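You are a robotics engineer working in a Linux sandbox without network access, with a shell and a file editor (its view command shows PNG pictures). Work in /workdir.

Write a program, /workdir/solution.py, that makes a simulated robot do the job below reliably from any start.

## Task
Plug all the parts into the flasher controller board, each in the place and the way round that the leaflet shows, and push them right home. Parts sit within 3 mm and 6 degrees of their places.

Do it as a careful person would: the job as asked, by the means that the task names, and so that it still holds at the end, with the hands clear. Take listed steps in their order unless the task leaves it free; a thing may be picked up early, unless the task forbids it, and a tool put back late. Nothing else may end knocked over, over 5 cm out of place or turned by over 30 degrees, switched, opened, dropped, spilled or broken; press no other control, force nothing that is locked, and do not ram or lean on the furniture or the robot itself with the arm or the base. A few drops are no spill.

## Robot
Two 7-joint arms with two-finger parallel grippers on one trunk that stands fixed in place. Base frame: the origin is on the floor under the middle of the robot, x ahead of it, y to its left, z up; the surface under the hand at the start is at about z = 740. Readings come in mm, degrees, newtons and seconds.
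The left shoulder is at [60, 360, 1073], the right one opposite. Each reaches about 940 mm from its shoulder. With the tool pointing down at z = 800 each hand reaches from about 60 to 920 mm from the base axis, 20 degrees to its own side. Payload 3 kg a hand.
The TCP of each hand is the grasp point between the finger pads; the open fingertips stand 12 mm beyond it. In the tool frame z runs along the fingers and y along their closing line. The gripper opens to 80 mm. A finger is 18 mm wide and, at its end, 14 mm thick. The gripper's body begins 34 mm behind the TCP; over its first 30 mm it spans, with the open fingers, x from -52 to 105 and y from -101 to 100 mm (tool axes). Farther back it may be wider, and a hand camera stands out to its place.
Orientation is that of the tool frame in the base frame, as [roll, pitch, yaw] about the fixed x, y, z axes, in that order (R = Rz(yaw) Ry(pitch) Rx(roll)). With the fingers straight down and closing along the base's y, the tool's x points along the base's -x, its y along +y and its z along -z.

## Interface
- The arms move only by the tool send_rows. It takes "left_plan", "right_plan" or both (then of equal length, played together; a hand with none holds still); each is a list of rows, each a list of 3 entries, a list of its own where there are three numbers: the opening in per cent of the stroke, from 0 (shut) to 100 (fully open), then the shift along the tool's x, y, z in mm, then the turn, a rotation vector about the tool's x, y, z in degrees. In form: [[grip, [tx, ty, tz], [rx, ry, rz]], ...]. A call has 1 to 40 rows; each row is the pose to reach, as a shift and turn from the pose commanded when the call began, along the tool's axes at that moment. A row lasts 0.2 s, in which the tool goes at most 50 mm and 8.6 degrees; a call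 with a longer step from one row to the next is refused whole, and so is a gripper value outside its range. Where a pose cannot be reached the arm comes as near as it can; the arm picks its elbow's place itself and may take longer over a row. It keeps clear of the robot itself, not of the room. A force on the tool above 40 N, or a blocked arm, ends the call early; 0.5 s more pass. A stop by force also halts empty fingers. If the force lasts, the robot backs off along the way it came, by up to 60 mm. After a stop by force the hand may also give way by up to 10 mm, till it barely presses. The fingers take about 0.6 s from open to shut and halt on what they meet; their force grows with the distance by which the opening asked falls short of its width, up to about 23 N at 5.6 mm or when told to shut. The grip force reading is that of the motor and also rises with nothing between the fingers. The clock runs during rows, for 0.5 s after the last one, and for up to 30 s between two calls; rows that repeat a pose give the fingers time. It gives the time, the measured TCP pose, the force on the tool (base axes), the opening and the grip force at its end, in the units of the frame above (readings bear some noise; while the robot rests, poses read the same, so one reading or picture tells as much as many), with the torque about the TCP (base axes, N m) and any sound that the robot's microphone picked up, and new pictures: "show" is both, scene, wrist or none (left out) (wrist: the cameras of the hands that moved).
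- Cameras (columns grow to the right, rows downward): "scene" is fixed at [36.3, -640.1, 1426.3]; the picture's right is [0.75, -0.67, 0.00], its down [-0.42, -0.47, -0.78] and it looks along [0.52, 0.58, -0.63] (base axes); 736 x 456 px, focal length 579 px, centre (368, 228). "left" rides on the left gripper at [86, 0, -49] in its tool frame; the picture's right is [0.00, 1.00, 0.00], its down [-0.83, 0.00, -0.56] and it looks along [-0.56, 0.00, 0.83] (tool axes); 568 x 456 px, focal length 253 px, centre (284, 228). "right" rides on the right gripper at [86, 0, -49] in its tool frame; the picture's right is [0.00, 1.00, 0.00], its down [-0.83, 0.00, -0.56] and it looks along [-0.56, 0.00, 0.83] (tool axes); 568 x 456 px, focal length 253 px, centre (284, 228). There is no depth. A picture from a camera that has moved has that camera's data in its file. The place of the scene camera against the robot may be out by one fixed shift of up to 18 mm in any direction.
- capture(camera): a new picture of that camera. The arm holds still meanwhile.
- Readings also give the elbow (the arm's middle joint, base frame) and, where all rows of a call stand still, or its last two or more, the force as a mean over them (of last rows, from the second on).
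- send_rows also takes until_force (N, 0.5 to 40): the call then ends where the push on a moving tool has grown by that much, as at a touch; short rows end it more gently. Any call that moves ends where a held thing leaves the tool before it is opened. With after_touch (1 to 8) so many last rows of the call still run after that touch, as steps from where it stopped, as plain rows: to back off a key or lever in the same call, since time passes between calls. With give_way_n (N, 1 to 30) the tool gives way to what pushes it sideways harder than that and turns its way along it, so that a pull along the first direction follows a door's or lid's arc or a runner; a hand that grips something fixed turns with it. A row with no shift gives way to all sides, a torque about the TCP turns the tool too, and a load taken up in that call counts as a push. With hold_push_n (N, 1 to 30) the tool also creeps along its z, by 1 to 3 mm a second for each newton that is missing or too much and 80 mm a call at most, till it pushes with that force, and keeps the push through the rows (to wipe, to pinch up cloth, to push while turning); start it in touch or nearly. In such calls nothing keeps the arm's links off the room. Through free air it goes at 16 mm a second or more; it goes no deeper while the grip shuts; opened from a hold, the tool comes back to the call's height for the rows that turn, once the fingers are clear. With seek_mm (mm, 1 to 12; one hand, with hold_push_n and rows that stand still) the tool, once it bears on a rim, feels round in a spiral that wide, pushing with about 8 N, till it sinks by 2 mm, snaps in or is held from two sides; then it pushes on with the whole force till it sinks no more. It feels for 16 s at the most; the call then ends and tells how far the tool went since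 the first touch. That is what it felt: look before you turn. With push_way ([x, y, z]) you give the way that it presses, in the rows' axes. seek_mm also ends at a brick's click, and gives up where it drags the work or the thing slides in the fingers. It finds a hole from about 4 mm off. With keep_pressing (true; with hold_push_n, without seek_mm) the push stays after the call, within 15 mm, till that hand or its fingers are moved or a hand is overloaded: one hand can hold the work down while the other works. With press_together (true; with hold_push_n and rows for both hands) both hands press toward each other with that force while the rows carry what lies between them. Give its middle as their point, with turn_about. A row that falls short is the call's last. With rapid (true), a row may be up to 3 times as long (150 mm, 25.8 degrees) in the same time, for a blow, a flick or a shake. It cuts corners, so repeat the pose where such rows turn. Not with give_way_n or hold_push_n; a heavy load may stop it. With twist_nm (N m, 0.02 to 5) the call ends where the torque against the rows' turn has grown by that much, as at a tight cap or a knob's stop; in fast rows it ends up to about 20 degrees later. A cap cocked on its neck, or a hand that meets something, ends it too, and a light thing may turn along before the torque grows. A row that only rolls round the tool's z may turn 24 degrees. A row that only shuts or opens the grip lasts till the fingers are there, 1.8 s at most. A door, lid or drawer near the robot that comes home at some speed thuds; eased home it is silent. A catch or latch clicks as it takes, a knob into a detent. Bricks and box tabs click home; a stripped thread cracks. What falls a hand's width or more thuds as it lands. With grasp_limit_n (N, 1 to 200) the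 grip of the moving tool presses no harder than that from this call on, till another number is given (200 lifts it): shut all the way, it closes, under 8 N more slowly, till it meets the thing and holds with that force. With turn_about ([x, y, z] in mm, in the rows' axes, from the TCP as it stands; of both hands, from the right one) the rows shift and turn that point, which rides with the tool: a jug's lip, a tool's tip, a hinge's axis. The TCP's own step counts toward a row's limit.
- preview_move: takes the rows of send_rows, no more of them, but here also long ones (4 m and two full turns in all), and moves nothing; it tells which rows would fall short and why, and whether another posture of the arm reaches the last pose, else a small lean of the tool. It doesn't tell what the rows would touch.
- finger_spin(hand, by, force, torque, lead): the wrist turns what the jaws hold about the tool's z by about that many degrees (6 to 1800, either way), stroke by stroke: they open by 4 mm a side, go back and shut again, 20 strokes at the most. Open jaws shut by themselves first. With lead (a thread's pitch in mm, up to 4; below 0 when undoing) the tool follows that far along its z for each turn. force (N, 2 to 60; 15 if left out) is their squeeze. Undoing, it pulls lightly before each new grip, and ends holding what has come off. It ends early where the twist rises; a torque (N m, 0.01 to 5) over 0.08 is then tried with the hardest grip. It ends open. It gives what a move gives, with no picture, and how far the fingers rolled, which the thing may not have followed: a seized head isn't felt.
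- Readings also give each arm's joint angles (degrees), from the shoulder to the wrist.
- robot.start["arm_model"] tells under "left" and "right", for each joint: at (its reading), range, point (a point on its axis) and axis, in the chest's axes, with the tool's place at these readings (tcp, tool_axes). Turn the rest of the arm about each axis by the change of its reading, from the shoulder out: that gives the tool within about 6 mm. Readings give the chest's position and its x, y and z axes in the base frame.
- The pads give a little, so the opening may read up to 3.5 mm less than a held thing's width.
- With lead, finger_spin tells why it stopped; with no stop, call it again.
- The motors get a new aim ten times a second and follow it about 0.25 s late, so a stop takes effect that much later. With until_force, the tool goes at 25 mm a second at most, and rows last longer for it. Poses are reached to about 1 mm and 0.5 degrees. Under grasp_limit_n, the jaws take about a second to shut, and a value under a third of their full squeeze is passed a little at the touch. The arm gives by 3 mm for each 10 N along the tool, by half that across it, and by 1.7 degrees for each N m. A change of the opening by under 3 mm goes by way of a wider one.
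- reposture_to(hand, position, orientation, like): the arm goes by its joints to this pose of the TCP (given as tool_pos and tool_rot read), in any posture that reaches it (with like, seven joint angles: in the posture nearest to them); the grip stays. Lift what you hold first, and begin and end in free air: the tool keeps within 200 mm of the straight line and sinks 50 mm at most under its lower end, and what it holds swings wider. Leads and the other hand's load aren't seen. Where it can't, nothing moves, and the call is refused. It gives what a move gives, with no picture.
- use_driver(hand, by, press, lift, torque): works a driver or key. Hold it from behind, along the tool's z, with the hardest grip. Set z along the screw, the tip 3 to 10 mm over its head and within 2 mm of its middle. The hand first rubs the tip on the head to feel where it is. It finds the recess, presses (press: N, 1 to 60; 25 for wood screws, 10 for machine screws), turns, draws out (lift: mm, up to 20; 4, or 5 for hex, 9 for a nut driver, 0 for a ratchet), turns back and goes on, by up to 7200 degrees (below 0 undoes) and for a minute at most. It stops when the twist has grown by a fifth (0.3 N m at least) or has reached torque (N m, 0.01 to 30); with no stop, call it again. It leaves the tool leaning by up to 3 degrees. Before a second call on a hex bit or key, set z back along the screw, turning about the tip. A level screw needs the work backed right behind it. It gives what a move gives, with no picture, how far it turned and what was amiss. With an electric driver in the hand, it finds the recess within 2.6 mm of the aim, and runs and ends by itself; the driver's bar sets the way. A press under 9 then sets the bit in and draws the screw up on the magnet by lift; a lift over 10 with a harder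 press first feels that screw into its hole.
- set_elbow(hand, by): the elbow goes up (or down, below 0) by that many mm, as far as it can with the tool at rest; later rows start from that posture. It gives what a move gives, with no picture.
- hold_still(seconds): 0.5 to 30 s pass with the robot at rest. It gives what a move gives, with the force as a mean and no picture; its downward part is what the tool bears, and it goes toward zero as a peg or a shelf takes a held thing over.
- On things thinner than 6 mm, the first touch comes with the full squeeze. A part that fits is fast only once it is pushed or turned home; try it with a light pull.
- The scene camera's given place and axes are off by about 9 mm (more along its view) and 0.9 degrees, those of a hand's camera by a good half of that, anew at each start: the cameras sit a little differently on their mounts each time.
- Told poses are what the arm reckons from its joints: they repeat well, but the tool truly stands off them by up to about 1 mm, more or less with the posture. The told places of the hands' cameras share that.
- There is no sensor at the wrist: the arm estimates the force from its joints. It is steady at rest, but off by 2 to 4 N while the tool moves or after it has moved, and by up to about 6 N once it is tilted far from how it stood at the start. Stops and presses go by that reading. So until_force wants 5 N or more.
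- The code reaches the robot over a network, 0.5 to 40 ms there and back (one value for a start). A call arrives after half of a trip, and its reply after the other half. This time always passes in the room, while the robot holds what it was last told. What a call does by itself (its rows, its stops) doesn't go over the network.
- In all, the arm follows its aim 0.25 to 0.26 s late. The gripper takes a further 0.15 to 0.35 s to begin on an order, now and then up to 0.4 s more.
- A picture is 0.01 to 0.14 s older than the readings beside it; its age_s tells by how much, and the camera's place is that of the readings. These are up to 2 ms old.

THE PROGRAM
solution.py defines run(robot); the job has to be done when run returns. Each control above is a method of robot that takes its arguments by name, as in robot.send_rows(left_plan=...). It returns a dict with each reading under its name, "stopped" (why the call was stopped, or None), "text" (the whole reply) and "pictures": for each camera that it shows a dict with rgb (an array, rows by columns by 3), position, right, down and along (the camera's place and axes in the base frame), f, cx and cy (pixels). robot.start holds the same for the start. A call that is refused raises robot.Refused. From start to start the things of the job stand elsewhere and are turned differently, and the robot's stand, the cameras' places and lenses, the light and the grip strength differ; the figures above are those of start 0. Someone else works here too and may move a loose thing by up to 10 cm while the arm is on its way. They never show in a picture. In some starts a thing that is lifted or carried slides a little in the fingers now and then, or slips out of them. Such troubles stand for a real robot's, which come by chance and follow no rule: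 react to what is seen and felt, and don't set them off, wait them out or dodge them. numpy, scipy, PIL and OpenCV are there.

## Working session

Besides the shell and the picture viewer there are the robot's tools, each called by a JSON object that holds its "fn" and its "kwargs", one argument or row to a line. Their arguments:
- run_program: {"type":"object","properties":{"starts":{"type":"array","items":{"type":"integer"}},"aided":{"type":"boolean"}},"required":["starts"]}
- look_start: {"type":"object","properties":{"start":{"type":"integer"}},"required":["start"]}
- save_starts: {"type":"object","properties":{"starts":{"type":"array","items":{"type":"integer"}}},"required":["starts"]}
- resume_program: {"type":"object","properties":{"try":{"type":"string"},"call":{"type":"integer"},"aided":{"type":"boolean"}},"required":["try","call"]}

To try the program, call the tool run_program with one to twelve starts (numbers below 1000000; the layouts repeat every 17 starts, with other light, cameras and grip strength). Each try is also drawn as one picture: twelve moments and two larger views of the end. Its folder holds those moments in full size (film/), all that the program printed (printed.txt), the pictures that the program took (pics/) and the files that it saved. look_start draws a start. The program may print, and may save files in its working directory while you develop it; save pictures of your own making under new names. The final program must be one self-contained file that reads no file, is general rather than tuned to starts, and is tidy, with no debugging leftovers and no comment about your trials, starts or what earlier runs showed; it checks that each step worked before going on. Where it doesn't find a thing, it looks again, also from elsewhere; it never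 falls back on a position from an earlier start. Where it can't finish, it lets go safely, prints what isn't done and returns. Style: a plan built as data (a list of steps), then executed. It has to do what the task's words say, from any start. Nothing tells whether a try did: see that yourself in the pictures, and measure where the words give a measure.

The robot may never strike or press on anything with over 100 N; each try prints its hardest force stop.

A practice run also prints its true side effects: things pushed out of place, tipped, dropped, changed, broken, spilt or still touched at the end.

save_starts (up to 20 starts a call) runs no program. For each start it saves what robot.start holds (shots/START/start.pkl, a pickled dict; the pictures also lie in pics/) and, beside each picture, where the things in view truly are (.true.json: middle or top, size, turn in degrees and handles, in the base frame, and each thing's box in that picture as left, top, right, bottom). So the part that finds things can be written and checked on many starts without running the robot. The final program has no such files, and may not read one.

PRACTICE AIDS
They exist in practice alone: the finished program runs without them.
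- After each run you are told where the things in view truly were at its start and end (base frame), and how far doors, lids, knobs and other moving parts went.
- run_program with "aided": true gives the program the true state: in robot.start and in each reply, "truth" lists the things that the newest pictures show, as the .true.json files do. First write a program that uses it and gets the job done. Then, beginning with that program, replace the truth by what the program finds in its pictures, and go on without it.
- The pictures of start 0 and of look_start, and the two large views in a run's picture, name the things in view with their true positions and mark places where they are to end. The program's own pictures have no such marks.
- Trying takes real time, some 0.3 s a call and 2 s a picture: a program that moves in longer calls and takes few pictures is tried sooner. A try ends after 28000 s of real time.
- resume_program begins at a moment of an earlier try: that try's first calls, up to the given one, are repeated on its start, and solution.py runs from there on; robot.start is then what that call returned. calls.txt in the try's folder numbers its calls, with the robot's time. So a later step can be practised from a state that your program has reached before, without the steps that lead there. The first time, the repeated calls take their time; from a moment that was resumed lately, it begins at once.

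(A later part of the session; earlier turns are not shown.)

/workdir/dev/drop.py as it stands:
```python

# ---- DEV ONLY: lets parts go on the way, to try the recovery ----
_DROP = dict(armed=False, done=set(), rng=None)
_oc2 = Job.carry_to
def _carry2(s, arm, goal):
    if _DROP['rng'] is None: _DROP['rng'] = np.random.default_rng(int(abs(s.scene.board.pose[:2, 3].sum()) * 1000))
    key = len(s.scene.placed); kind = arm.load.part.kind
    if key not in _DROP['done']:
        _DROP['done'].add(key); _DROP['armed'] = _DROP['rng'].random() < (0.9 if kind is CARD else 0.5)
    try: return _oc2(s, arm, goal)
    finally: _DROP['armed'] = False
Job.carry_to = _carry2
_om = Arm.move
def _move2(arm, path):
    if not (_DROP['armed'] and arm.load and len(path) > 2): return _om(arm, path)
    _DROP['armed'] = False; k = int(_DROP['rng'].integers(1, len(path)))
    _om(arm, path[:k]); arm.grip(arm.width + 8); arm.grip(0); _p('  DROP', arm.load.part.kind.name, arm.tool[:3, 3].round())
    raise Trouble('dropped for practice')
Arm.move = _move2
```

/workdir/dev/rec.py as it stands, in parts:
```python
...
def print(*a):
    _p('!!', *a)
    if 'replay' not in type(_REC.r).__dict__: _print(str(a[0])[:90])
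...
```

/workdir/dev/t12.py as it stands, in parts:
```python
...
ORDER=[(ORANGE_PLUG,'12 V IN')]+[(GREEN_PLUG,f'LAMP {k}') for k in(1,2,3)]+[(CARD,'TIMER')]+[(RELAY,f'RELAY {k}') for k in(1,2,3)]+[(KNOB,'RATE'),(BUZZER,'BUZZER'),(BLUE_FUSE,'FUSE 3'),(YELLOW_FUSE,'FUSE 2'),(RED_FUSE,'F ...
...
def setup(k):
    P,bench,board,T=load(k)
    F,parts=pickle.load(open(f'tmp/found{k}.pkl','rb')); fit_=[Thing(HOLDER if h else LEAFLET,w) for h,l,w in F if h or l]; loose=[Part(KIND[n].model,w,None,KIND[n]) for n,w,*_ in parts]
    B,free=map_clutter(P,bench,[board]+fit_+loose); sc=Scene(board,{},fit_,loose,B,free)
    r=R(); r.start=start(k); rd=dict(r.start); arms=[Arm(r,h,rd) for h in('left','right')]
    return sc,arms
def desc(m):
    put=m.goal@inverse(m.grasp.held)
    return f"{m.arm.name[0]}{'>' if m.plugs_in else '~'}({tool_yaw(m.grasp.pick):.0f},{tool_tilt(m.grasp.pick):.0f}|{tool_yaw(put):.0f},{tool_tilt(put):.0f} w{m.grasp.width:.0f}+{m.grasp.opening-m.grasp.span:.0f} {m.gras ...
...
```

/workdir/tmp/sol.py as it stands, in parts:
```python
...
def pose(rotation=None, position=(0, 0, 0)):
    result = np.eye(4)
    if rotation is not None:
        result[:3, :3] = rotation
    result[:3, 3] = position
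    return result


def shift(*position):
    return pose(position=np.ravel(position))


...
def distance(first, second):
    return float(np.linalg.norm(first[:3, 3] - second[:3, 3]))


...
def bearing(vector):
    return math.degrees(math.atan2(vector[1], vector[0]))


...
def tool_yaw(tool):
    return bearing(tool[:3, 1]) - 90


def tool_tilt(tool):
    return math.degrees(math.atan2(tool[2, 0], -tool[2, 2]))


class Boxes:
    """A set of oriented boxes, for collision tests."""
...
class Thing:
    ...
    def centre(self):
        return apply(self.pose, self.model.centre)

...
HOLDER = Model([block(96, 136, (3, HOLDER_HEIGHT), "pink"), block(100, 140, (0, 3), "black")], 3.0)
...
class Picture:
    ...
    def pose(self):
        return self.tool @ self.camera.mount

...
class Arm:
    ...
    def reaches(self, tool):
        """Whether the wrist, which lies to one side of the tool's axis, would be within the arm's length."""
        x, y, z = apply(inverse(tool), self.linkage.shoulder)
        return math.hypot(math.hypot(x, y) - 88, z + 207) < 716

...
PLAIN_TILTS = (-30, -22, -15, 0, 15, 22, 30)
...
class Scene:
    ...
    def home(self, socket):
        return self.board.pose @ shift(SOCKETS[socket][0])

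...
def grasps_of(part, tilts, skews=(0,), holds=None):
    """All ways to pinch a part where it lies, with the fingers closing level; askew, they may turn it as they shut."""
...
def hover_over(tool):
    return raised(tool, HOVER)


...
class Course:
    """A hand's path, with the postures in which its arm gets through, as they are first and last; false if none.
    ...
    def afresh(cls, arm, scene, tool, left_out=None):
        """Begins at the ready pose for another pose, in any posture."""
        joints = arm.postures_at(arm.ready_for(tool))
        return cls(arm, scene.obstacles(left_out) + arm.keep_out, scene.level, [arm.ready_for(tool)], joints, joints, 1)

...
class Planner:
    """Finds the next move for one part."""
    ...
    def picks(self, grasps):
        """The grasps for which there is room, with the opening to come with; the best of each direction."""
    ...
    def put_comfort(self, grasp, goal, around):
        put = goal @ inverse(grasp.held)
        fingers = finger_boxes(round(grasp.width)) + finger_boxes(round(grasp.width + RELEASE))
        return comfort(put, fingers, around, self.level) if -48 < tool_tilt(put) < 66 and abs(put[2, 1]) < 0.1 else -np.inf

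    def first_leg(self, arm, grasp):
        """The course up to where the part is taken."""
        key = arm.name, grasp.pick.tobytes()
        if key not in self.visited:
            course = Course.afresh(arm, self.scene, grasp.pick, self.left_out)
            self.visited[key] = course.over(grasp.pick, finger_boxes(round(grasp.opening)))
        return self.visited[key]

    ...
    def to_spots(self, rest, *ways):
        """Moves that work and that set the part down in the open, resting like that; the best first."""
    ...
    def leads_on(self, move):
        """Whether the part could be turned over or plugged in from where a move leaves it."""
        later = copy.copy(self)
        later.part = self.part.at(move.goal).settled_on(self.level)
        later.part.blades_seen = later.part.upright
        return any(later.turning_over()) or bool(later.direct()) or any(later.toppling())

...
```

```bash
cd /workdir; cat src/i_look* ; cat src/j_job*
```

```text
# ----------------------------------------------------------------------------------------------
# Looking over the bench
# ----------------------------------------------------------------------------------------------

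# A camera's places about a point on the bench, for the left arm: ahead, to the left, height, yaw and tilt.
TOUR = ((-110, 290, 280, 0, 34), (0, 290, 270, 0, 12), (0, 140, 270, 0, 12), (-110, 130, 280, 0, 34),
        (-110, -10, 240, 0, 25), (-60, 110, 200, -60, 10))
CLOSE_VIEWS = ((-30, 0, 200, 0, 25), (-95, 25, 155, -15, 0), (-15, 80, 165, -80, 8))
# The hand's poses for seeing under a buzzer, the best first: tilt, height, and how far back it stays.
PEEKS = ((-30, 28, 0), (-30, 28, 40), (-20, 20, 40), (-10, 15, 80), (-30, 42, 20))
PEEK_OPENING = 50
WORK_AREA = (420, 270)
SURE = 0.5


class NoWay(Trouble):
    """An arm can't get to a pose."""


class Impasse(Trouble):
    """A step can't go on without a new survey."""


def camera_at(position, yaw, tilt):
    """The tool's pose that puts its camera at a place."""
    return shift(position - apply(tool_pose((0, 0, 0), yaw, tilt), CAMERA_PLACE)) @ tool_pose((0, 0, 0), yaw, tilt)


def loosened(part, sigmas):
    """The thing as a guess, with deviations along the base's axes about its middle."""
    if getattr(part, "kind", None) in (KNOB, BUZZER) and part.upright:
        sigmas = (*sigmas[:5], 0.01)
    return replace(part, doubt=doubt_of(part.pose, sigmas, shift(part.centre)))


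class Workplace:
    """The two arms, of which one works while the other is parked, and what they have seen.

    leads: places where a part that is missing is likeliest to be.
    """

    def __init__(self, robot, needed):
        reading = dict(robot.start)
        self.arms = [Arm(robot, name, reading) for name in ("left", "right")]
        self.needed, self.scene, self.leads = needed, None, []

    def withdraw(self, arm):
        """Takes a hand up to its ready pose; while there is no course to it, up and back a little at a time."""
        for _ in range(6):
            if self.scene and arm.tool[2, 3] < READY_HEIGHT - 10:
                course = Course.from_here(arm, self.scene).away(arm.fingers)
                if course:
                    arm.move(course.path[1:])
                else:
                    arm.send(glide(arm.tool, shift(-15, 0, 35) @ arm.tool, step=15))

    def park(self, *arms):
        for arm in arms:
            if distance(arm.tool, arm.parking) > 20:
                self.withdraw(arm)
                arm.reposture(arm.parking, PARKED_JOINTS)

    def switch_to(self, arm):
        self.park(self.arms[self.arms[0] is arm])

    def set_out(self, course):
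        """Brings an arm into the posture in which a course begins; by way of the parking pose if need be."""
        arm = course.arm
        self.switch_to(arm)
        self.withdraw(arm)
        try:
            arm.reposture(course.path[0], course.first[0])
        except Trouble:
            self.park(arm)
            arm.reposture(course.path[0], course.first[0])

    def go(self, arm, goal, dip=0.0, left_out=None):
        """Takes a hand to a pose through free air, in another posture if need be."""
        self.switch_to(arm)
        course = Course.from_here(arm, self.scene, left_out).to(goal, arm.fingers, dip)
        if not course:
            course = Course.afresh(arm, self.scene, goal, left_out).to(goal, arm.fingers, dip)
            if not course:
                raise NoWay(f"the {arm.name} arm has no way there")
            self.set_out(course)
        arm.move(course.path[1:])

    def go_over(self, arm, tool, left_out=None):
        self.go(arm, hover_over(tool), HOVER, left_out)

    def views_about(self, arm, point, views):
        """Pictures of a point from those of the camera's places that the hand can get to."""
        arm.opening, foot, pictures = FULL_OPENING, np.r_[point[:2], self.scene.level], []
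        for ahead, aside, height, yaw, tilt in views:
            with contextlib.suppress(NoWay):
                self.go(arm, camera_at(foot + (ahead, aside * arm.side, height), yaw * arm.side, tilt))
                pictures.append(arm.picture())
        return pictures

    def views_of(self, arm, point):
        """Pictures of a point under a hand, as they are asked for: from where it is, then from either side."""
        yaw, tilt = tool_yaw(arm.tool), np.clip(tool_tilt(arm.tool), -30, 10)
        yield arm.picture()
        for swing in (40, -40):
            course = Course.from_here(arm, self.scene).to(tool_pose(point + 70 * Z, yaw + swing, tilt), arm.fingers)
            if course:
                arm.move(course.path[1:])
                yield arm.picture()

    def best_visit(self, rated_tools, fingers, arms):
        """The best arm and pose among rated poses, with room and reach taken into account; or None."""
        obstacles = self.scene.obstacles()
        roomy = [(rating + comfort(tool, fingers, obstacles, self.scene.level), tool) for rating, tool in rated_tools]
        options = sorted(((rating - awkwardness(arm, tool), arm, tool) for rating, tool in roomy for arm in arms
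                          if rating > -np.inf and arm.reaches(tool)), key=lambda option: -option[0])
        return next(((arm, tool) for _, arm, tool in options[:40]
                     if Course.afresh(arm, self.scene, tool).over(tool, fingers)), None)

    def first_look(self):
        """Finds the board from high up, and gives the pictures."""
        for ahead, aside, height, tilt in ((520, 260, 1200, 25), (400, 200, 1150, 10), (560, 200, 1150, 34)):
            pictures = []
            for arm in self.arms:
                tool = camera_at((ahead, aside * arm.side, height), 0, tilt)
                self.withdraw(arm)
                arm.reposture(tool, arm.postures_at(tool)[0])
                if arm.opening < FULL_OPENING:
                    arm.grip(FULL_OPENING)
                pictures.append(arm.picture())
            board = next(filter(None, map(find_board, pictures)), None)
            if board:
                self.scene = Scene(board, self.scene.placed if self.scene else {})
                for picture in pictures:
                    picture.camera.tint = tint_of(picture, board)
                    picture.develop()
                self.scene.fittings = find_fittings(pictures, board, self.scene.bench)
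                return pictures
        raise Trouble("the board is nowhere to be seen")

    def survey(self):
        """Calibrates the cameras and finds what is on the bench."""
        pictures = self.first_look()
        for arm in self.arms:
            pictures += self.views_about(arm, self.scene.board.pose[:3, 3], TOUR)
        yaws = bearing(self.scene.board.pose[:3, 0]) + np.arange(-4, 5, 2)
        sightings = [(picture, inverse(picture.pose) @ board.pose, board.doubt) for picture in pictures
                     if self.scene.board_shows_in(picture) for board in [find_board(picture, yaws)] if board]
        if len(sightings) < 3:
            raise Trouble("the board shows in too few pictures")
        calibrate(sightings)
        for arm in self.arms:
            centre_on_pads(arm.camera, pictures)
        self.scene = Scene(Thing(BOARD, calibrate(sightings)), self.scene.placed)
        self.take_stock(pictures)
        self.search()

    def take_stock(self, pictures):
        scene = self.scene
        scene.fittings = find_fittings(pictures, scene.board, scene.bench)
        self.leads = self.look_for_missing(pictures)
        solid = [thing for thing in scene.things(scene.bench) if thing.model is not TAPE]
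        scene.clutter, scene.free = map_clutter(pictures, scene.bench, solid)

    def in_work_area(self, place):
        return np.all(np.abs(apply(inverse(self.scene.board.pose), place)[:2]) < WORK_AREA)

    def note(self, part, instead_of=None):
        """Enters a part in the scene."""
        scene = self.scene
        scene.loose = [other for other in scene.loose if other is not instead_of] + [part]
        scene.clutter = scene.clutter.only(scene.clutter.distances(part.centre)[0] > part.model.radius + CELL)
        return part

    def forget(self, part):
        self.scene.loose = [other for other in self.scene.loose if other is not part]

    def missing(self):
        """The kinds of which fewer parts are known than needed."""
        known = [*self.scene.placed.values(), *(part.kind for part in self.scene.loose)]
        return [kind for kind in KINDS if known.count(kind) < self.needed.count(kind)]

    def look_for_missing(self, pictures):
        """Enters the missing parts that the pictures show, and gives the places where they leave doubt."""
        found = find_parts(self.missing(), pictures, self.scene.things(), self.in_work_area)
        for part in found:
            if part.merit > SURE and part.kind in self.missing():
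                self.note(part)
        return [part.centre for part in found if part.merit <= SURE]

    def search(self):
        """Looks for the missing parts from close by: at the leads, on the holders, then all over."""
        places = [*self.leads, *(thing.centre for thing in self.scene.fittings if thing.model is HOLDER)]
        grid = apply(self.scene.board.pose, list(itertools.product((-330, -110, 110, 330), (-170, 0, 160), [0])))
        self.leads = []
        for place in places + sorted(grid, key=lambda place: np.linalg.norm(place - [*places, grid[0]][0])):
            if self.missing():
                self.look_for_missing(self.views_about(self.arms[int(place[1] < 0)], place, CLOSE_VIEWS))

    def look_at(self, arm, part):
        """Checks that a part under a hand lies where it should, and gives it as seen from there."""
        pictures, others = [], self.scene.things(part)
        for picture in self.views_of(arm, part.centre):
            pictures.append(picture)
            seen = fitted(loosened(part, (2.5, 2.5, 0.5, 1, 1, 4)), pictures, others)
            if not 0.3 < seen.merit < 0.62:
                break
        if seen.merit < SURE - 0.05:
            self.forget(part)
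            self.leads.append(part.centre)
            raise Trouble("it isn't where it was")
        if len(pictures) > 1:
            self.go(arm, pictures[0].tool, HOVER)
        seen.blades_seen &= np.linalg.norm(seen.centre - part.centre) < 3.5
        return self.note(seen, instead_of=part)

    def registered(self, picture, others):
        """The picture with its hand's pose corrected by where it shows the board."""
        board, around = self.scene.board, [*self.scene.things(self.scene.board), *others]
        found = fit(loosened(board, (2, 2, 2, 0.3, 0.3, 0.5)), [picture], around, (7, 4, 2, 1.5))
        if edge_support(found, [picture], around) < 0.2:
            raise Impasse("the board isn't where it was")
        return picture.taken_from(board.pose @ inverse(found.pose) @ picture.tool)

    def peeks(self, buzzer, taken, yaw):
        """Rated poses with a clear sight of a buzzer's blades, new in direction and best at a slant to that yaw."""
        others, foot = self.scene.things(buzzer), np.r_[buzzer.centre[:2], buzzer.foot]
        for (rank, (tilt, height, back)), way in itertools.product(enumerate(PEEKS), range(0, 360, 15)):
            tool = shift(foot + height * Z) @ turn(Z, way) @ tool_pose((-back, 0, 0), 0, tilt)
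            sight = foot + 2 * Z - apply(tool, CAMERA_PLACE)
            clear = cast(others, apply(tool, CAMERA_PLACE), unit(sight)[None])[0][0] > np.linalg.norm(sight)
            if clear and all(abs(wrap(way - tool_yaw(other))) > 20 for other in taken):
                slant = abs(abs(wrap(2 * (way - yaw))) / 2 - 30) if taken else 0
                yield -0.7 * rank - slant / 20 - (abs(wrap(way - tool_yaw(taken[-1]))) / 150 if taken else 0), tool

    def find_blades(self, buzzer):
        """Looks under a standing buzzer from several sides, and gives it with its yaw if that shows."""
        evidence, taken, margin = np.zeros(len(BLADE_YAWS)), [], 0.0
        while len(taken) < 5 and (len(taken) < 2 or margin < 0.3):
            peeks = self.peeks(buzzer, taken, BLADE_YAWS[evidence.argmax()])
            found = self.best_visit(peeks, finger_boxes(PEEK_OPENING), self.arms)
            if not found:
                break
            arm, tool = found
            arm.opening = PEEK_OPENING
            self.go_over(arm, tool)
            before, buzzer = buzzer, self.look_at(arm, buzzer)
            if np.linalg.norm(buzzer.centre - before.centre) > 5:
                raise Trouble("it has been moved")
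            if arm.feel(tool, 8, slowly=0):
                raise Trouble("the hand met something")
            picture, others = arm.picture(), self.scene.things(buzzer)
            arm.move_to(hover_over(tool))
            evidence += blade_evidence(fit(loosened(buzzer, (1.5, 1.5, 0.5, 0.5, 0.5, 0)), [picture], others), picture, others)
            taken.append(tool)
            margin = evidence.max() - evidence[np.abs(wrap(2 * (BLADE_YAWS - BLADE_YAWS[evidence.argmax()]))) > 18].max()
        where = shift(buzzer.pose[:3, 3]) @ turn(Z, BLADE_YAWS[evidence.argmax()])
        return self.note(replace(buzzer, pose=where, blades_seen=margin > (0.12 if len(taken) > 1 else 0.3)), instead_of=buzzer)


# ----------------------------------------------------------------------------------------------
# The job
# ----------------------------------------------------------------------------------------------

@dataclass(frozen=True)
class Step:
    kind: Kind
    socket: str

    def __str__(self):
        return f"{self.kind.name} into {self.socket}"


PLAN = [
    Step(ORANGE_PLUG, "12 V IN"), Step(GREEN_PLUG, "LAMP 1"), Step(GREEN_PLUG, "LAMP 2"), Step(GREEN_PLUG, "LAMP 3"),
    Step(CARD, "TIMER"), Step(RELAY, "RELAY 1"), Step(RELAY, "RELAY 2"), Step(RELAY, "RELAY 3"),
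    Step(KNOB, "RATE"), Step(BUZZER, "BUZZER"),
    Step(BLUE_FUSE, "FUSE 3"), Step(YELLOW_FUSE, "FUSE 2"), Step(RED_FUSE, "FUSE 1"),
]

TOUCH, PUSH = 6.0, 23.0
DRAG = 40.0
# How a held part may be off: across the camera's sight, slid down, and slid round the fingers' closing line.
OFFSETS = ((-2, 0, 0), (2, 0, 0), *itertools.product([0], (0, 3.5, 6, 8.5), (0, 12, -12, 24, -24)))


def found_in_hand(part, picture, others):
    """A held part where a picture from that hand shows it: about where it should be, unless it has clearly slid."""
    pivot, rivals = picture.tool @ shift(0, 0, 7), []
    sight = unit(part.centre - picture.eye)
    sideways, shows_height = unit(np.cross(sight, pivot[:3, 1])), sight[2] > -0.93
    for across, drop, swing in OFFSETS if shows_height else OFFSETS[:3]:
        where = shift(across * sideways - drop * Z) @ pivot @ turn(Y, swing) @ inverse(pivot) @ part.pose
        sigmas = (0.5, 0.05, 0.5, 0.7, 4 if drop or swing else 1.5, 0.7)
        rival = fit(part.at(where, doubt_of(where, sigmas, pivot)), [picture], others, (3, 2, 1.5))
        merit = 0.5 * agreement(rival, [picture], others) + 0.75 * edge_support(rival, [picture], others)
        rivals.append((merit - 0.07 * bool(drop or swing) - 0.004 * (abs(across) + drop) - 0.002 * abs(swing), rival))
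    return max(rivals, key=lambda pair: pair[0])[1]


class Job(Workplace):
    """tried: the tool's poses at the grasps so far, so that one that came to nothing isn't tried again."""

    def __init__(self, robot, plan):
        super().__init__(robot, [step.kind for step in plan])
        self.tried = []

    def choose(self, step):
        """A part for a step and its next move, which is None if no such part can be pinched where it lies."""
        home = self.scene.home(step.socket)
        parts = sorted((part for part in self.scene.loose if part.kind is step.kind), key=lambda part: distance(part.pose, home))
        if not parts:
            raise Impasse("the part is nowhere to be seen")
        for part in parts:
            if part.kind is BUZZER and part.upright and not part.blades_seen:
                part = self.find_blades(part)
            move = Planner(self.scene, self.arms, part, step.socket, self.tried).next_move()
            if move:
                break
        return part, move

    def take(self, part, move):
        arm, grasp = move.arm, move.grasp
        self.set_out(move.course)
        arm.opening = grasp.opening
        self.go_over(arm, grasp.pick, left_out=part)
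        seen = self.look_at(arm, part)
        change = step_between(part.pose, seen.pose)
        if np.linalg.norm(change[3:]) > 20 or seen.blades_seen != part.blades_seen:
            raise Trouble("it doesn't lie as it did")
        swing = rotation_vector(seen.pose @ inverse(part.pose))[2]
        pick = shift(*seen.centre[:2], 0) @ turn(Z, swing) @ shift(*-part.centre[:2], 0) @ grasp.pick
        self.tried.append(grasp.pick)
        arm.move_to(raised(pick, HOVER - 15))
        if arm.feel(raised(pick, -4 * grasp.grounded), TOUCH, slowly=10):
            if not grasp.grounded or arm.tool[2, 3] > pick[2, 3] + 2.5:
                raise Trouble("the fingers met something")
            arm.move([raised(arm.tool, 1.0 if abs(tool_tilt(pick)) < 10 else 0.3)] * 2)
        held = inverse(arm.tool) @ seen.pose
        arm.grip(0)
        if not grasp.width - 3.5 < arm.width < max(grasp.width + 3.5, grasp.span + 1):
            raise Trouble(f"the fingers shut to {arm.width:.1f} mm")
        if arm.width < grasp.width + 1.5:
            held = pinched(held, grasp.hold)
        self.forget(seen)
        arm.load = Load(seen.at(held), arm.width, arm.tool)
        arm.move_to(hover_over(arm.tool))

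    def carry_to(self, arm, goal):
        """Brings the load over a goal, finds how it sits in the fingers, and gives the picture."""
        load = arm.load
        self.go_over(arm, load.tool_for(goal))
        if arm.lost_load:
            raise Trouble("it slipped out of the fingers")
        picture = arm.picture()
        load.part = load.part.at(inverse(picture.tool) @ found_in_hand(arm.held, picture, self.scene.things()).pose)
        if not has_room(load.tool_for(goal), finger_boxes(round(load.width)), self.scene):
            raise Trouble("it has turned in the fingers")
        return picture

    def lower(self, arm, put):
        """Lowers the load until it rests."""
        arm.move_to(raised(put, HOVER - 15))
        if arm.feel(raised(put, -2.5), TOUCH - 1, slowly=8):
            arm.move([raised(arm.tool, 0.3)])

    def let_go(self, arm):
        arm.load = None
        arm.grip(arm.width + RELEASE)
        arm.move_to(hover_over(arm.tool))

    def set_down(self, arm, goal):
        self.carry_to(arm, goal)
        self.lower(arm, arm.load.tool_for(goal))
        aside = arm.held.centre - apply(goal, arm.load.part.model.centre)
        part = self.note(replace(arm.held, pose=shift(*aside[:2], 0) @ goal, blades_seen=False).settled_on(self.scene.level))
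        self.let_go(arm)
        self.look_at(arm, part)

    def push_in(self, arm, goal):
        """Feels the load into its socket and pushes it home. Tells whether it snapped in."""
        put, depth = arm.load.tool_for(goal), arm.load.part.kind.depth
        arm.move_to(raised(put, HOVER - 15))
        arm.sounds = ""
        arm.feel(raised(put, -2), TOUCH + 2, slowly=depth + 6)
        height = arm.tool[2, 3] - put[2, 3]
        if height > depth - 1.4 and "snap" not in arm.sounds:
            arm.seek(PUSH, 3)
        else:
            arm.feel(raised(arm.tool, -height - 12), PUSH, slowly=25)
        return "snap" in arm.sounds

    def plug_in(self, arm, step, goal):
        """Tries the load in its socket: as the board was found, then as the last picture shows it, then turned a little."""
        for by_picture, way in ((False, 0), (True, 0), (False, 1), (False, -1))[:4 if step.kind is BUZZER else 3]:
            picture = self.carry_to(arm, goal)
            correction = picture.tool @ inverse(self.registered(picture, [arm.held]).tool)
            aim = goal @ turn(Z, 11 * way * (step.kind is BUZZER))
            if self.push_in(arm, correction @ aim if by_picture else aim):
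                self.let_go(arm)
                return self.check_seat(arm, step, goal)
            arm.move_to(raised(arm.tool, 25))
        raise Impasse("it doesn't go in")

    def seat_of(self, arm, kind, goal):
        """A part as the hand above its socket sees it there, and whether it is right home."""
        home, pictures, others = Part(kind.model, goal, kind=kind, lead=1.0), [], self.scene.things()
        for picture in self.views_of(arm, home.centre):
            pictures.append(self.registered(picture, [home]))
            snug = fitted(loosened(home, (0.4, 0.4, 0.4, 0.7, 0.7, 0.7)), pictures, others)
            loose = max((fitted(loosened(home.at(raised(goal, height)), (1.5, 1.5, 2.5, 4, 4, 4)), pictures, others)
                         for height in (0, 4, 8)), key=lambda part: part.merit)
            for part in (loose, snug):
                miss = step_between(goal, part.pose)
                if (np.linalg.norm(miss[:3]) < 1.8 and np.linalg.norm(miss[3:]) < 5
                        and part.merit > max(loose.merit - 0.06, SURE - 0.05)):
                    return part, True
        return loose, False

    def press_on(self, part, force, onward=np.zeros(3)):
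        """Presses on the top of a part with the shut fingers, and may draw it onward. Gives the arm that did."""
        top = np.r_[part.centre[:2], apply(part.pose, part.model.corners)[:, 2].max() + 1]
        obstacles, fingers = self.scene.obstacles(), finger_boxes(0)
        tools = [(comfort(shift(onward) @ tool, fingers, obstacles, self.scene.level) - ahead / 4 - abs(tilt) / 10, tool)
                 for yaw, tilt, ahead in itertools.product(range(0, 360, 30), (0, -20, 20, 35), (0, 5, 10))
                 for tool in [tool_pose(top + ahead * unit(onward), yaw, tilt) @ shift(9 * np.sign(tilt), 0, -FINGERTIP)]]
        found = self.best_visit(tools, fingers, self.arms)
        if not found:
            raise Impasse("there is no room for the fingers")
        arm, tool = found
        arm.grip(0)
        self.go_over(arm, tool)
        arm.feel(raised(tool, -part.kind.depth - 8), force, slowly=20)
        if onward.any():
            arm.slide(onward, force)
        arm.move_to(hover_over(arm.tool))
        return arm

    def drag_clear(self, part):
        """Draws a part that can't be pinched where it lies a little way into the open."""
        self.forget(part)
        obstacles = self.scene.obstacles()

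        def promise(onward):
            room = sum(part.boxes.at(shift(share * onward + Z)).gap(obstacles, 60) / share for share in (0.2, 0.5, 1))
            return room - abs(part.centre[0] + onward[0] - EASY_REACH)

        onward = max((rotation_by(Z * way) @ X * DRAG for way in range(0, 360, 15)), key=promise)
        self.leads.append(part.centre + onward)
        self.press_on(part, TOUCH, onward)
        self.search()

    def check_seat(self, arm, step, goal):
        """Enters a part as plugged in, if it is right home or can be pressed home."""
        part, at_home = self.seat_of(arm, step.kind, goal)
        miss = step_between(goal, part.pose)
        if not at_home and part.merit > SURE and math.hypot(*miss[:2]) < 2 and np.linalg.norm(miss[3:]) < 20:
            part, at_home = self.seat_of(self.press_on(part, PUSH), step.kind, goal)
        if not at_home:
            self.leads.append(part.centre)
            if part.merit > SURE:
                self.note(part)
            raise Trouble("it doesn't sit right")
        self.scene.placed[step.socket] = step.kind

    def put_back(self, arm):
        """Lowers a load with the hand as it was at the pick: where it came from or, if that was the board, on a spot."""
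        scene, pick = self.scene, arm.load.pick
        if height_under([scene.board], [pick[:3, 3]])[0] > scene.level:
            height = pick[2, 3] + scene.level - arm.fingers.at(pick).lowest + 1
            tools = [(-number, shift(*spot[:2], height) @ turn(Z, yaw) @ pose(pick[:3, :3]))
                     for number, spot in enumerate(scene.spots(pick[:3, 3], scene.obstacles())) for yaw in range(0, 360, 45)]
            pick = (self.best_visit(tools, arm.fingers, [arm]) or (arm, pick))[1]
        self.go_over(arm, pick)
        self.lower(arm, pick)

    def free_hands(self):
        """Puts a load back or, failing that, down where it is, and lifts the hands clear."""
        for arm in self.arms:
            if arm.load:
                arm.grip(0)
                try:
                    if not arm.lost_load:
                        self.put_back(arm)
                except Trouble:
                    arm.feel(raised(arm.tool, self.scene.level - arm.fingers.at(arm.tool).lowest - 2), TOUCH)
                self.leads.append(arm.held.centre)
                arm.load = None
            if arm.opening == 0:
                arm.grip(arm.width + RELEASE)
            if self.scene and arm.tool[2, 3] < self.scene.level + 80:
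                arm.send(glide(arm.tool, hover_over(arm.tool), step=20))

    def advance(self, step):
        """Brings a part for a step one move nearer to its socket, or into it."""
        part, move = self.choose(step)
        if not move:
            self.drag_clear(part)
            return
        self.take(part, move)
        if move.plugs_in:
            self.plug_in(move.arm, step, move.goal)
        else:
            self.set_down(move.arm, move.goal)

    def carry_out(self, step):
        """Works on a step until it is done. After a trouble it frees the hands and finds what has gone missing."""
        for _ in range(10):
            try:
                self.advance(step)
            except Impasse:
                raise
            except Trouble as trouble:
                print(f"{step}: {trouble}")
                self.free_hands()
                if self.leads:
                    self.search()
            if step.socket in self.scene.placed:
                return
        raise Impasse("it takes too many moves")

    def work_through(self, plan):
        """Does the steps in order, and gives those it had to leave. The bench is surveyed anew before one is left."""
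        left, surveyed = [], False
        for step in plan:
            for _ in range(4):
                try:
                    if not surveyed:
                        self.free_hands()
                        self.survey()
                    self.carry_out(step)
                    surveyed = True
                    break
                except Trouble as trouble:
                    print(f"{step}: {trouble}")
                    surveyed = False
            else:
                left.append(step)
                self.needed.remove(step.kind)
                if len(left) > 2:
                    return left + plan[plan.index(step) + 1:]
        return left


def run(robot):
    job = Job(robot, PLAN)
    left = job.work_through(PLAN)
    with contextlib.suppress(Trouble):
        job.free_hands()
        job.park(*job.arms)
    print(f"Not done: {'; '.join(map(str, left))}" if left else "All the parts are plugged in.")
```

```bash
cd /workdir; cat dev/t12.py dev/mc.py dev/ed.py dev/state.py; ls runs | tail -20; ls dev tmp | head -150
```

```text
from vt import *
ORDER=[(ORANGE_PLUG,'12 V IN')]+[(GREEN_PLUG,f'LAMP {k}') for k in(1,2,3)]+[(CARD,'TIMER')]+[(RELAY,f'RELAY {k}') for k in(1,2,3)]+[(KNOB,'RATE'),(BUZZER,'BUZZER'),(BLUE_FUSE,'FUSE 3'),(YELLOW_FUSE,'FUSE 2'),(RED_FUSE,'FUSE 1')]
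class R: pass
def setup(k):
    P,bench,board,T=load(k)
    F,parts=pickle.load(open(f'tmp/found{k}.pkl','rb')); fit_=[Thing(HOLDER if h else LEAFLET,w) for h,l,w in F if h or l]; loose=[Part(KIND[n].model,w,None,KIND[n]) for n,w,*_ in parts]
    B,free=map_clutter(P,bench,[board]+fit_+loose); sc=Scene(board,{},fit_,loose,B,free)
    r=R(); r.start=start(k); rd=dict(r.start); arms=[Arm(r,h,rd) for h in('left','right')]
    return sc,arms
def desc(m):
    put=m.goal@inverse(m.grasp.held)
    return f"{m.arm.name[0]}{'>' if m.plugs_in else '~'}({tool_yaw(m.grasp.pick):.0f},{tool_tilt(m.grasp.pick):.0f}|{tool_yaw(put):.0f},{tool_tilt(put):.0f} w{m.grasp.width:.0f}+{m.grasp.opening-m.grasp.span:.0f} {m.grasp.worth:.0f})"
def job(k):
    sc,arms=setup(k); txt=f'{k}:'; t0=time.time()
    for kind,socket in ORDER:
        c=[p for p in sc.loose if p.kind is kind]
        if not c: txt+=f' {kind.name} unseen;'; continue
        part=min(c,key=lambda p:distance(p.pose,sc.home(socket))); line=''; t1=time.time(); odd=part.pose[2,2]<.9 and 'fuse' not in kind.name
        for n in range(3):
            part.blades_seen=part.upright; m=Planner(sc,arms,part,socket,[]).next_move()
            if not m: line+=' NONE'; odd=True; break
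            line+=' '+desc(m)
            if m.plugs_in: break
            odd|=n>0 or 'fuse' not in kind.name; sc.loose.remove(part); part=part.at(m.goal).settled_on(sc.level); sc.loose.append(part)
        sc.loose.remove(part); sc.placed[socket]=kind
        if odd or len(sys.argv)==2 or m.grasp.opening-m.grasp.width<5: txt+=f'\n   {kind.name}{part.centre.round() if "NONE" in line else ""}{line} {time.time()-t1:.0f}s'
    return txt+f'\n   total {time.time()-t0:.0f}s'
if __name__=='__main__':
    from multiprocessing import Pool
    with Pool(2) as pool:
        for txt in pool.imap(job,[int(a) for a in sys.argv[1:]] or range(17)): print(txt,flush=True)
# Monte-Carlo: a part is put somewhere at random; does the planner find a way?
from t12 import *
import t12
def case(seed):
    rng=np.random.default_rng(seed); k=seed%17
    if k not in CACHE: CACHE.clear(); CACHE[k]=setup(k)
    sc0,arms=CACHE[k]; sc=copy.copy(sc0); sc.loose=list(sc0.loose); sc.placed={}
    idx=rng.choice(eval(os.environ.get('IDX','range(13)')))
    for kind,socket in ORDER[:idx+1]:
        c=[p for p in sc.loose if p.kind is kind]
        if not c: return None
        part=min(c,key=lambda p:distance(p.pose,sc.home(socket))); sc.loose.remove(part)
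        if socket!=ORDER[idx][1]: sc.placed[socket]=kind
    obst=sc.obstacles(); mode=MODE
    for _ in range(3000):
        rest=kind.rests[rng.integers(len(kind.rests))] if rng.random()<.6 else kind.rests[0 if kind is not CARD else 1]
        if 'REST' in os.environ: rest=kind.rests[int(os.environ['REST'])]
        if kind is CARD and rest is kind.rests[0]: continue
        if 'fuse' in kind.name: rest=kind.rests[0]
        a=rng.random()*2*np.pi
        if mode=='moved': xy=part.centre[:2]+rng.uniform(30,100)*np.array([np.cos(a),np.sin(a)])
        else: u=rng.random(); xy=part.centre[:2]*u+(1-u)*sc.home(socket)[:2,3]+rng.normal(0,20,2)
        z=height_under([t for t in sc.things() if t.model is not TAPE],[np.r_[xy,0]])[0]
        if z>sc.level+(1 if mode=='moved' else 27): continue
        new=part.at(shift(*xy,z)@turn(Z,rng.uniform(0,360))@rest)
        cell=np.int32((xy-(150,-850))/8)
        if new.at(raised(new.pose,.6)).boxes.gap(obst)>0.3 and sc.free[cell[1],cell[0]]: break
    else: return None
    part=new; sc.loose.append(part); line=f'{seed} L{k} {kind.name} board{apply(inverse(sc.board.pose),part.centre).round()} up{part.pose[2,:3].round(1)} gap{part.at(raised(part.pose,.6)).boxes.gap(obst):.0f}:'; t1=time.time(); ok=False
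    for n in range(5):
        part.blades_seen=part.upright; m=Planner(sc,arms,part,socket,[]).next_move()
        if not m: line+=' NONE'; break
        line+=' '+desc(m)+('L' if m.grasp.hold is kind.lengthwise else '')
        if m.plugs_in: ok=True; break
        sc.loose.remove(part); part=part.at(m.goal).settled_on(sc.level); sc.loose.append(part)
    return ok,n+1,time.time()-t1,line
CACHE={}
if __name__=='__main__':
    MODE=sys.argv[1]; seeds=sorted(range(int(sys.argv[2]),int(sys.argv[3])),key=lambda s:s%17)
    from multiprocessing import Pool
    with Pool(2) as pool: res=[r for r in pool.map(case,seeds,chunksize=max(1,len(seeds)//17)) if r]
    for r in res:
        if not r[0] or r[1]>3 or ')L' in r[3]: print(r[3][:200],f'{r[2]:.0f}s')
    print(len(res),'ok',sum(r[0] for r in res),'moves',np.bincount([r[1] for r in res if r[0]]),'time mean/max',np.mean([r[2] for r in res]).round(1),round(max(r[2] for r in res)))
def sub(path, old, new, count=1):
    s=open(path).read(); assert s.count(old)>=1, (path, old); open(path,'w').write(s.replace(old,new,count))
def between(path, a, b, new):
    s=open(path).read(); i=s.index(a); j=s.index(b,i) if b else len(s); open(path,'w').write(s[:i]+new+s[j:])
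a,b,c,d,e,f,g,h,i,j=sorted(__import__('glob').glob('/workdir/src/*.py'))[:10]
# state.py RUN call [drop]: replays a run up to a call and keeps the scene for offline planning
from q import *
def dump(job,f):
    sc=job.scene; nm=lambda t:'H' if t.model is HOLDER else 'L' if t.model is LEAFLET else 'T'
    pickle.dump(dict(board=sc.board.pose,placed={s:k.name for s,k in sc.placed.items()},fit=[(nm(t),t.pose) for t in sc.fittings],
      loose=[(p.kind.name,p.pose,p.doubt,p.merit,p.lead,p.blades_seen) for p in sc.loose],clutter=(sc.clutter.centres,sc.clutter.axes,sc.clutter.halves),free=sc.free,
      start=job.arms[0].robot.start,reading={k:v for k,v in job.arms[0].reading.items() if k!='pictures'},cams=[(a.camera.told,a.camera.mount,a.camera.tint) for a in job.arms],tried=job.tried),open(f,'wb'))
class R0: pass
def state(run,n):
    d=pickle.load(open(f'/workdir/tmp/state_{run}_{n}.pkl','rb')); M=dict(H=HOLDER,L=LEAFLET,T=TAPE)
    sc=Scene(Thing(BOARD,d['board']),{s:KIND[k] for s,k in d['placed'].items()},[Thing(M[m],w) for m,w in d['fit']],[Part(KIND[n].model,w,db,KIND[n],m,l,b) for n,w,db,m,l,b in d['loose']],Boxes(*d['clutter']),d['free'])
    r=R0(); r.start=d['start']; rd=dict(r.start); arms=[Arm(r,h,rd) for h in('left','right')]; rd.update(d['reading'])
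    for a,(t,m,c) in zip(arms,d['cams']): a.camera=Camera(t,m,c)
    return sc,arms,d['tried']
if __name__=='__main__':
    run=sys.argv[1]; ns=sorted(map(int,sys.argv[2].split(',')))
    exec(open('dev/rec.py').read()+(open('dev/drop.py').read() if len(sys.argv)>3 else ''),sol.__dict__)
    J={}; init=sol.Job.__init__
    def spy(s,*a): init(s,*a); J['job']=s
    sol.Job.__init__=spy
    R=Replay(run,ns[-1]); oc=sol.Job.choose
    def choose(s,step):
        if R.n in ns: dump(s,f'tmp/state_{run}_{R.n}.pkl'); sys.stderr.write(f'dumped {R.n}\n')
        if R.n>=ns[-1]: raise Stop()
        return oc(s,step)
    sol.Job.choose=choose
    with contextlib.redirect_stdout(io.StringIO()):
        try: sol.run(R)
        except Stop: pass
    print('ended at',R.n)
013_start6
013_start7
013_start8
013_start9
014_start17
014_start18
014_start19
014_start20
014_start21
014_start22
014_start23
014_start24
014_start25
014_start26
015_start35
015_start37
015_start41
015_start43
015_start54
015_start71
dev:
ba.py
base.py
build.sh
c1.py
calls.py
d1.py
d2.py
d3.py
d4.py
d5.py
d6.py
d7.py
data.py
drop.py
drop2.py
e1.py
e2.py
e3.py
e4.py
ed.py
h1.py
h2.py
handm.py
iktest.py
ins.py
ins2.py
mc.py
mont.py
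n1.py
n2.py
n3.py
n4.py
ortho.py
p1.py
pv.py
q.py
rec.py
refine.py
rp.py
s1.py
s2.py
s3.py
show.py
st1.py
st2.py
state.py
sweep.py
t1.py
t10.py
t11.py
t12.py
t13.py
t14.py
t15.py
t16.py
t2.py
t3.py
t4.py
t5.py
t6.py
t7.py
t8.py
t9.py
v1.py
vt.py
x1.py
x2.py

tmp:
a.png
b.png
base_q.py
cache_009_start0_14_9.pkl
cal.pkl
cal_009_start0.pkl
cal_009_start1.pkl
cal_012_start2.pkl
cal_012_start3.pkl
cal_013_start10.pkl
cal_013_start11.pkl
cal_013_start12.pkl
cal_013_start13.pkl
cal_013_start14.pkl
cal_013_start15.pkl
cal_013_start16.pkl
cal_013_start5.pkl
cal_013_start6.pkl
cal_013_start7.pkl
cal_013_start8.pkl
cal_013_start9.pkl
colours.pkl
fit_013_start10.pkl
fit_013_start11.pkl
fit_013_start12.pkl
fit_013_start13.pkl
fit_013_start14.pkl
fit_013_start15.pkl
fit_013_start16.pkl
fit_013_start5.pkl
fit_013_start6.pkl
fit_013_start7.pkl
fit_013_start8.pkl
fit_013_start9.pkl
found0.pkl
found1.pkl
found10.pkl
found11.pkl
found12.pkl
found13.pkl
found14.pkl
found15.pkl
found16.pkl
found2.pkl
found3.pkl
found4.pkl
found5.pkl
found6.pkl
found7.pkl
found8.pkl
found9.pkl
ins_009_start0.pkl
ins_009_start1.pkl
ins_009_start2.pkl
m0.png
m1.png
m2.png
mont.py
n4.pkl
old010.py
peek10.pkl
peek3.pkl
peek4.pkl
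peek5.pkl
peek6.pkl
peek7.pkl
peek9.pkl
pv.png
pv1.png
recdrop.py
sol.py
src_v1
src_v2
src_v3
src_v4
state_014_start18_172.pkl
state_014_start20_652.pkl
state_014_start22_178.pkl
state_014_start22_253.pkl
state_014_start22_433.pkl
```

```bash
cd /workdir; timeout 560 python3 dev/t12.py 3; grep -n "red fuse" runs/015_start37/log.txt | head -30; cat runs/015_start37/printed.txt | head -30
```

```text
3:
   orange plug r>(-195,15|0,15 w22+9 19) 1s
   green plug r>(-20,-0|-270,0 w14+9 21) 0s
   green plug l>(-90,-0|-270,-0 w14+9 21) 0s
   green plug r>(8,-0|-180,0 w16+9 20) 0s
   timer card r>(-265,-0|-270,0 w5+9 20) 0s
   relay l~(-6,-30|-45,60 w23+9 18) l>(45,-0|-90,-0 w16+9 21) 1s
   relay r>(84,-0|-270,-0 w16+9 21) 0s
   relay l>(-13,-30|-90,-29 w16+9 20) 0s
   knob r>(14,-0|15,-0 w18+9 20) 0s
   buzzer r>(-15,-0|30,0 w23+9 20) 0s
   blue fuse r~(-28,-0|-225,-0 w19+9 18) r>(-225,45|0,-43 w19+9 13) 1s
   yellow fuse r~(9,-0|0,0 w19+9 18) r>(-180,42|0,-46 w19+9 13) 1s
   red fuse r~(-206,22|-0,22 w19+9 14) l>(-90,-30|-180,58 w19+9 11) 1s
   total 5s
126:[530] !! red fuse into FUSE 1: the fingers shut to 0.0 mm
128:[536] !! red fuse into FUSE 1: it isn't where it was
129:[537]   looked 0 missing ['red fuse'] last ('orange plug', array([ 706., -408.,  752.]), np.float64(0.79))
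130:[544]   looked 3 missing ['red fuse'] last ('orange plug', array([ 706., -408.,  752.]), np.float64(0.79))
131:[552]   looked 3 missing ['red fuse'] last ('orange plug', array([ 706., -408.,  752.]), np.float64(0.79))
132:[552]   looked 0 missing ['red fuse'] last ('orange plug', array([ 706., -408.,  752.]), np.float64(0.79))
133:[556]   looked 1 missing [] last ('red fuse', array([860., -26., 743.]), np.float64(0.89))
136:[564]   looked 0 missing ['red fuse'] last ('orange plug', array([ 706., -408.,  752.]), np.float64(0.79))
137:[571]   looked 3 missing ['red fuse'] last ('orange plug', array([ 706., -408.,  752.]), np.float64(0.79))
138:[579]   looked 3 missing ['red fuse'] last ('orange plug', array([ 706., -408.,  752.]), np.float64(0.79))
139:[579]   looked 0 missing ['red fuse'] last ('orange plug', array([ 706., -408.,  752.]), np.float64(0.79))
140:[583]   looked 2 missing [] last ('red fuse', array([822., -26., 743.]), np.float64(0.82))
143:[592] !! red fuse into FUSE 1: the fingers shut to 11.2 mm
145:[600] !! red fuse into FUSE 1: it isn't where it was
146:[601]   looked 0 missing ['red fuse'] last ('orange plug', array([ 706., -408.,  752.]), np.float64(0.79))
147:[608]   looked 3 missing ['red fuse'] last ('orange plug', array([ 706., -408.,  752.]), np.float64(0.79))
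148:[616]   looked 3 missing [] last ('red fuse', array([832., -25., 743.]), np.float64(0.57))
timer card into TIMER: it isn't where it was
blue fuse into FUSE 3: the fingers shut to 11.4 mm
blue fuse into FUSE 3: it isn't where it was
blue fuse into FUSE 3: the fingers shut to 11.4 mm
blue fuse into FUSE 3: the fingers shut to 11.4 mm
blue fuse into FUSE 3: it isn't where it was
blue fuse into FUSE 3: the fingers shut to 11.4 mm
blue fuse into FUSE 3: the fingers shut to 11.4 mm
blue fuse into FUSE 3: the fingers shut to 11.4 mm
blue fuse into FUSE 3: the fingers shut to 11.4 mm
blue fuse into FUSE 3: it takes too many moves
blue fuse into FUSE 3: the fingers shut to 11.4 mm
blue fuse into FUSE 3: the fingers shut to 11.4 mm
blue fuse into FUSE 3: the fingers shut to 11.4 mm
yellow fuse into FUSE 2: it has turned in the fingers
yellow fuse into FUSE 2: it takes too many moves
yellow fuse into FUSE 2: the fingers met something
red fuse into FUSE 1: the fingers shut to 0.0 mm
red fuse into FUSE 1: it isn't where it was
red fuse into FUSE 1: the fingers shut to 11.2 mm
red fuse into FUSE 1: it isn't where it was
All the parts are plugged in.
```

{"fn": "look_start", "kwargs": {
  "start": 3
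}}

```text
time_s: 0.0
left_tool_pos: [478.2, 82.7, 1052.9]
left_tool_rot: [-180.0, -0.1, -179.9]
left_wrist_force: [0.0, 0.0, 0.0]
left_wrist_torque: [0.0, 0.0, 0.0]
left_width: 80.0
left_grasp_force: 0.0
left_joint angles: [25.3, -6.6, 8.0, 129.0, 1.1, 57.6, 32.8]
left_elbow: [96.0, 329.9, 1396.3]
right_tool_pos: [535.0, -315.9, 1024.3]
right_tool_rot: [180.0, 0.0, 180.0]
right_wrist_force: [0.0, 0.0, 0.0]
right_wrist_torque: [0.0, 0.0, 0.0]
right_width: 80.0
right_grasp_force: 0.0
right_joint angles: [1.3, -8.8, 3.9, 135.9, 0.8, 52.8, 4.8]
right_elbow: [93.0, -354.0, 1397.8]
chest position: [0.2, 0.1, 1073.2]
chest axes: [[1.0, -0.0002, 0.0], [0.0002, 1.0, 0.0], [0.0, 0.0, 1.0]]
pictures: runs/016_start3/pics/000_scene.png, runs/016_start3/pics/000_right.png, runs/016_start3/pics/000_left.png
```

View /workdir/runs/016_start3/pics/000_scene.png

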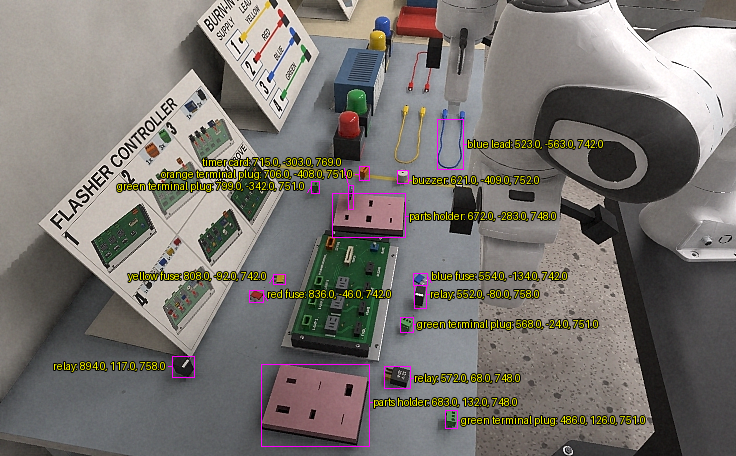

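```bash
cd /workdir; cat > dev/u1.py <<'E'
from t12 import *
sc,arms=setup(3)
for kind,socket in ORDER[:-1]:
    c=[p for p in sc.loose if p.kind is kind]; part=min(c,key=lambda p:distance(p.pose,sc.home(socket))); sc.loose.remove(part); sc.placed[socket]=kind
part=sc.loose[0]; print(part.kind.name,part.centre.round(1),part.pose.round(2))
print([ (('H' if t.model is HOLDER else 'L'), t.pose[:3,3].round(), round(bearing(t.pose[:3,0]))) for t in sc.fittings], sc.board.pose[:3,3].round())
P=Planner(sc,arms,part,'FUSE 1',[])
for name,holds in (('n',None),('L',[part.kind.lengthwise])):
  for skew in (0,-10,10):
    G=P.picks(list(grasps_of(part,(-38,-30,-22,-15,-8,0,8,15,22,30,38),[skew],holds)))
    for g in G:
        print(name,skew,round(tool_yaw(g.pick)),round(tool_tilt(g.pick)),g.pick[:3,3].round(),round(g.worth,1),round(g.opening),[(a.name[0],a.reaches(g.pick),a.reaches(hover_over(g.pick)),len(Course.afresh(a,sc,g.pick,part).first),bool(P.first_leg(a,g))) for a in arms])
E
timeout 500 python3 dev/u1.py
```

```text
red fuse [836.3 -45.5 742.1] [[  0.96   0.01  -0.28 837.06]
 [ -0.28   0.04  -0.96 -42.82]
 [ -0.     1.     0.04 742.02]
 [  0.     0.     0.     1.  ]]
[('H', array([ 673., -284.,  740.]), 94), ('H', array([683., 133., 740.]), 90), ('L', array([ 885., -118.,  740.]), -94)] [683. -80. 767.]
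L 0 -196 22 [837. -46. 755.] 11.8 28 [('l', False, False, 9, False), ('r', True, True, 9, True)]
L 0 -196 30 [837. -46. 755.] 11.2 28 [('l', False, True, 9, False), ('r', True, True, 9, True)]
L 0 -196 38 [837. -46. 755.] 10.2 28 [('l', True, True, 9, True), ('r', True, True, 9, True)]
L -10 -206 30 [837. -46. 755.] 9.9 31 [('l', False, True, 9, False), ('r', True, True, 9, True)]
L -10 -206 22 [833. -44. 755.] 10.6 31 [('l', False, False, 9, False), ('r', True, True, 9, True)]
L 10 -186 15 [833. -45. 754.] 11.9 31 [('l', False, False, 9, False), ('r', True, True, 9, True)]
L 10 -186 22 [835. -46. 755.] 11.1 31 [('l', False, False, 9, False), ('r', True, True, 9, True)]
L 10 -186 30 [837. -46. 755.] 10.5 31 [('l', False, True, 9, False), ('r', True, True, 9, True)]
```

```bash
cd /workdir; cat >> dev/u1.py <<'E'
print('---')
as_it_lies = max(part.kind.rests, key=lambda rest: rest[2, :3] @ part.pose[2, :3])
for way in (([0],[part.kind.lengthwise]),((-10,10),[part.kind.lengthwise])):
    gs=list(grasps_of(part,PLAIN_TILTS,*way)); flat=shift(0,0,P.level)@as_it_lies
    pc=[P.put_comfort(g,flat,Boxes()) for g in gs]; print(len(gs),sum(np.isfinite(pc)))
    for m in itertools.islice(P.to_spots(as_it_lies,PLAIN_TILTS,*way),6): print(desc(m),m.goal[:3,3].round(),P.leads_on(m))
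E
timeout 500 python3 dev/u1.py | sed -n '/---/,$p'
```

```text
---
68 2
150 42
r~(-206,22|-0,22 w19+9 14) [518. -85. 742.] True
r~(-206,22|-45,22 w19+9 14) [516. -84. 742.] False
r~(-206,22|-90,22 w19+9 14) [515. -82. 742.] True
r~(-206,22|-225,22 w19+9 14) [520. -80. 742.] True
r~(-206,22|90,22 w19+9 14) [521. -82. 742.] True
r~(-206,22|45,22 w19+9 14) [ 520. -244.  742.] True
```

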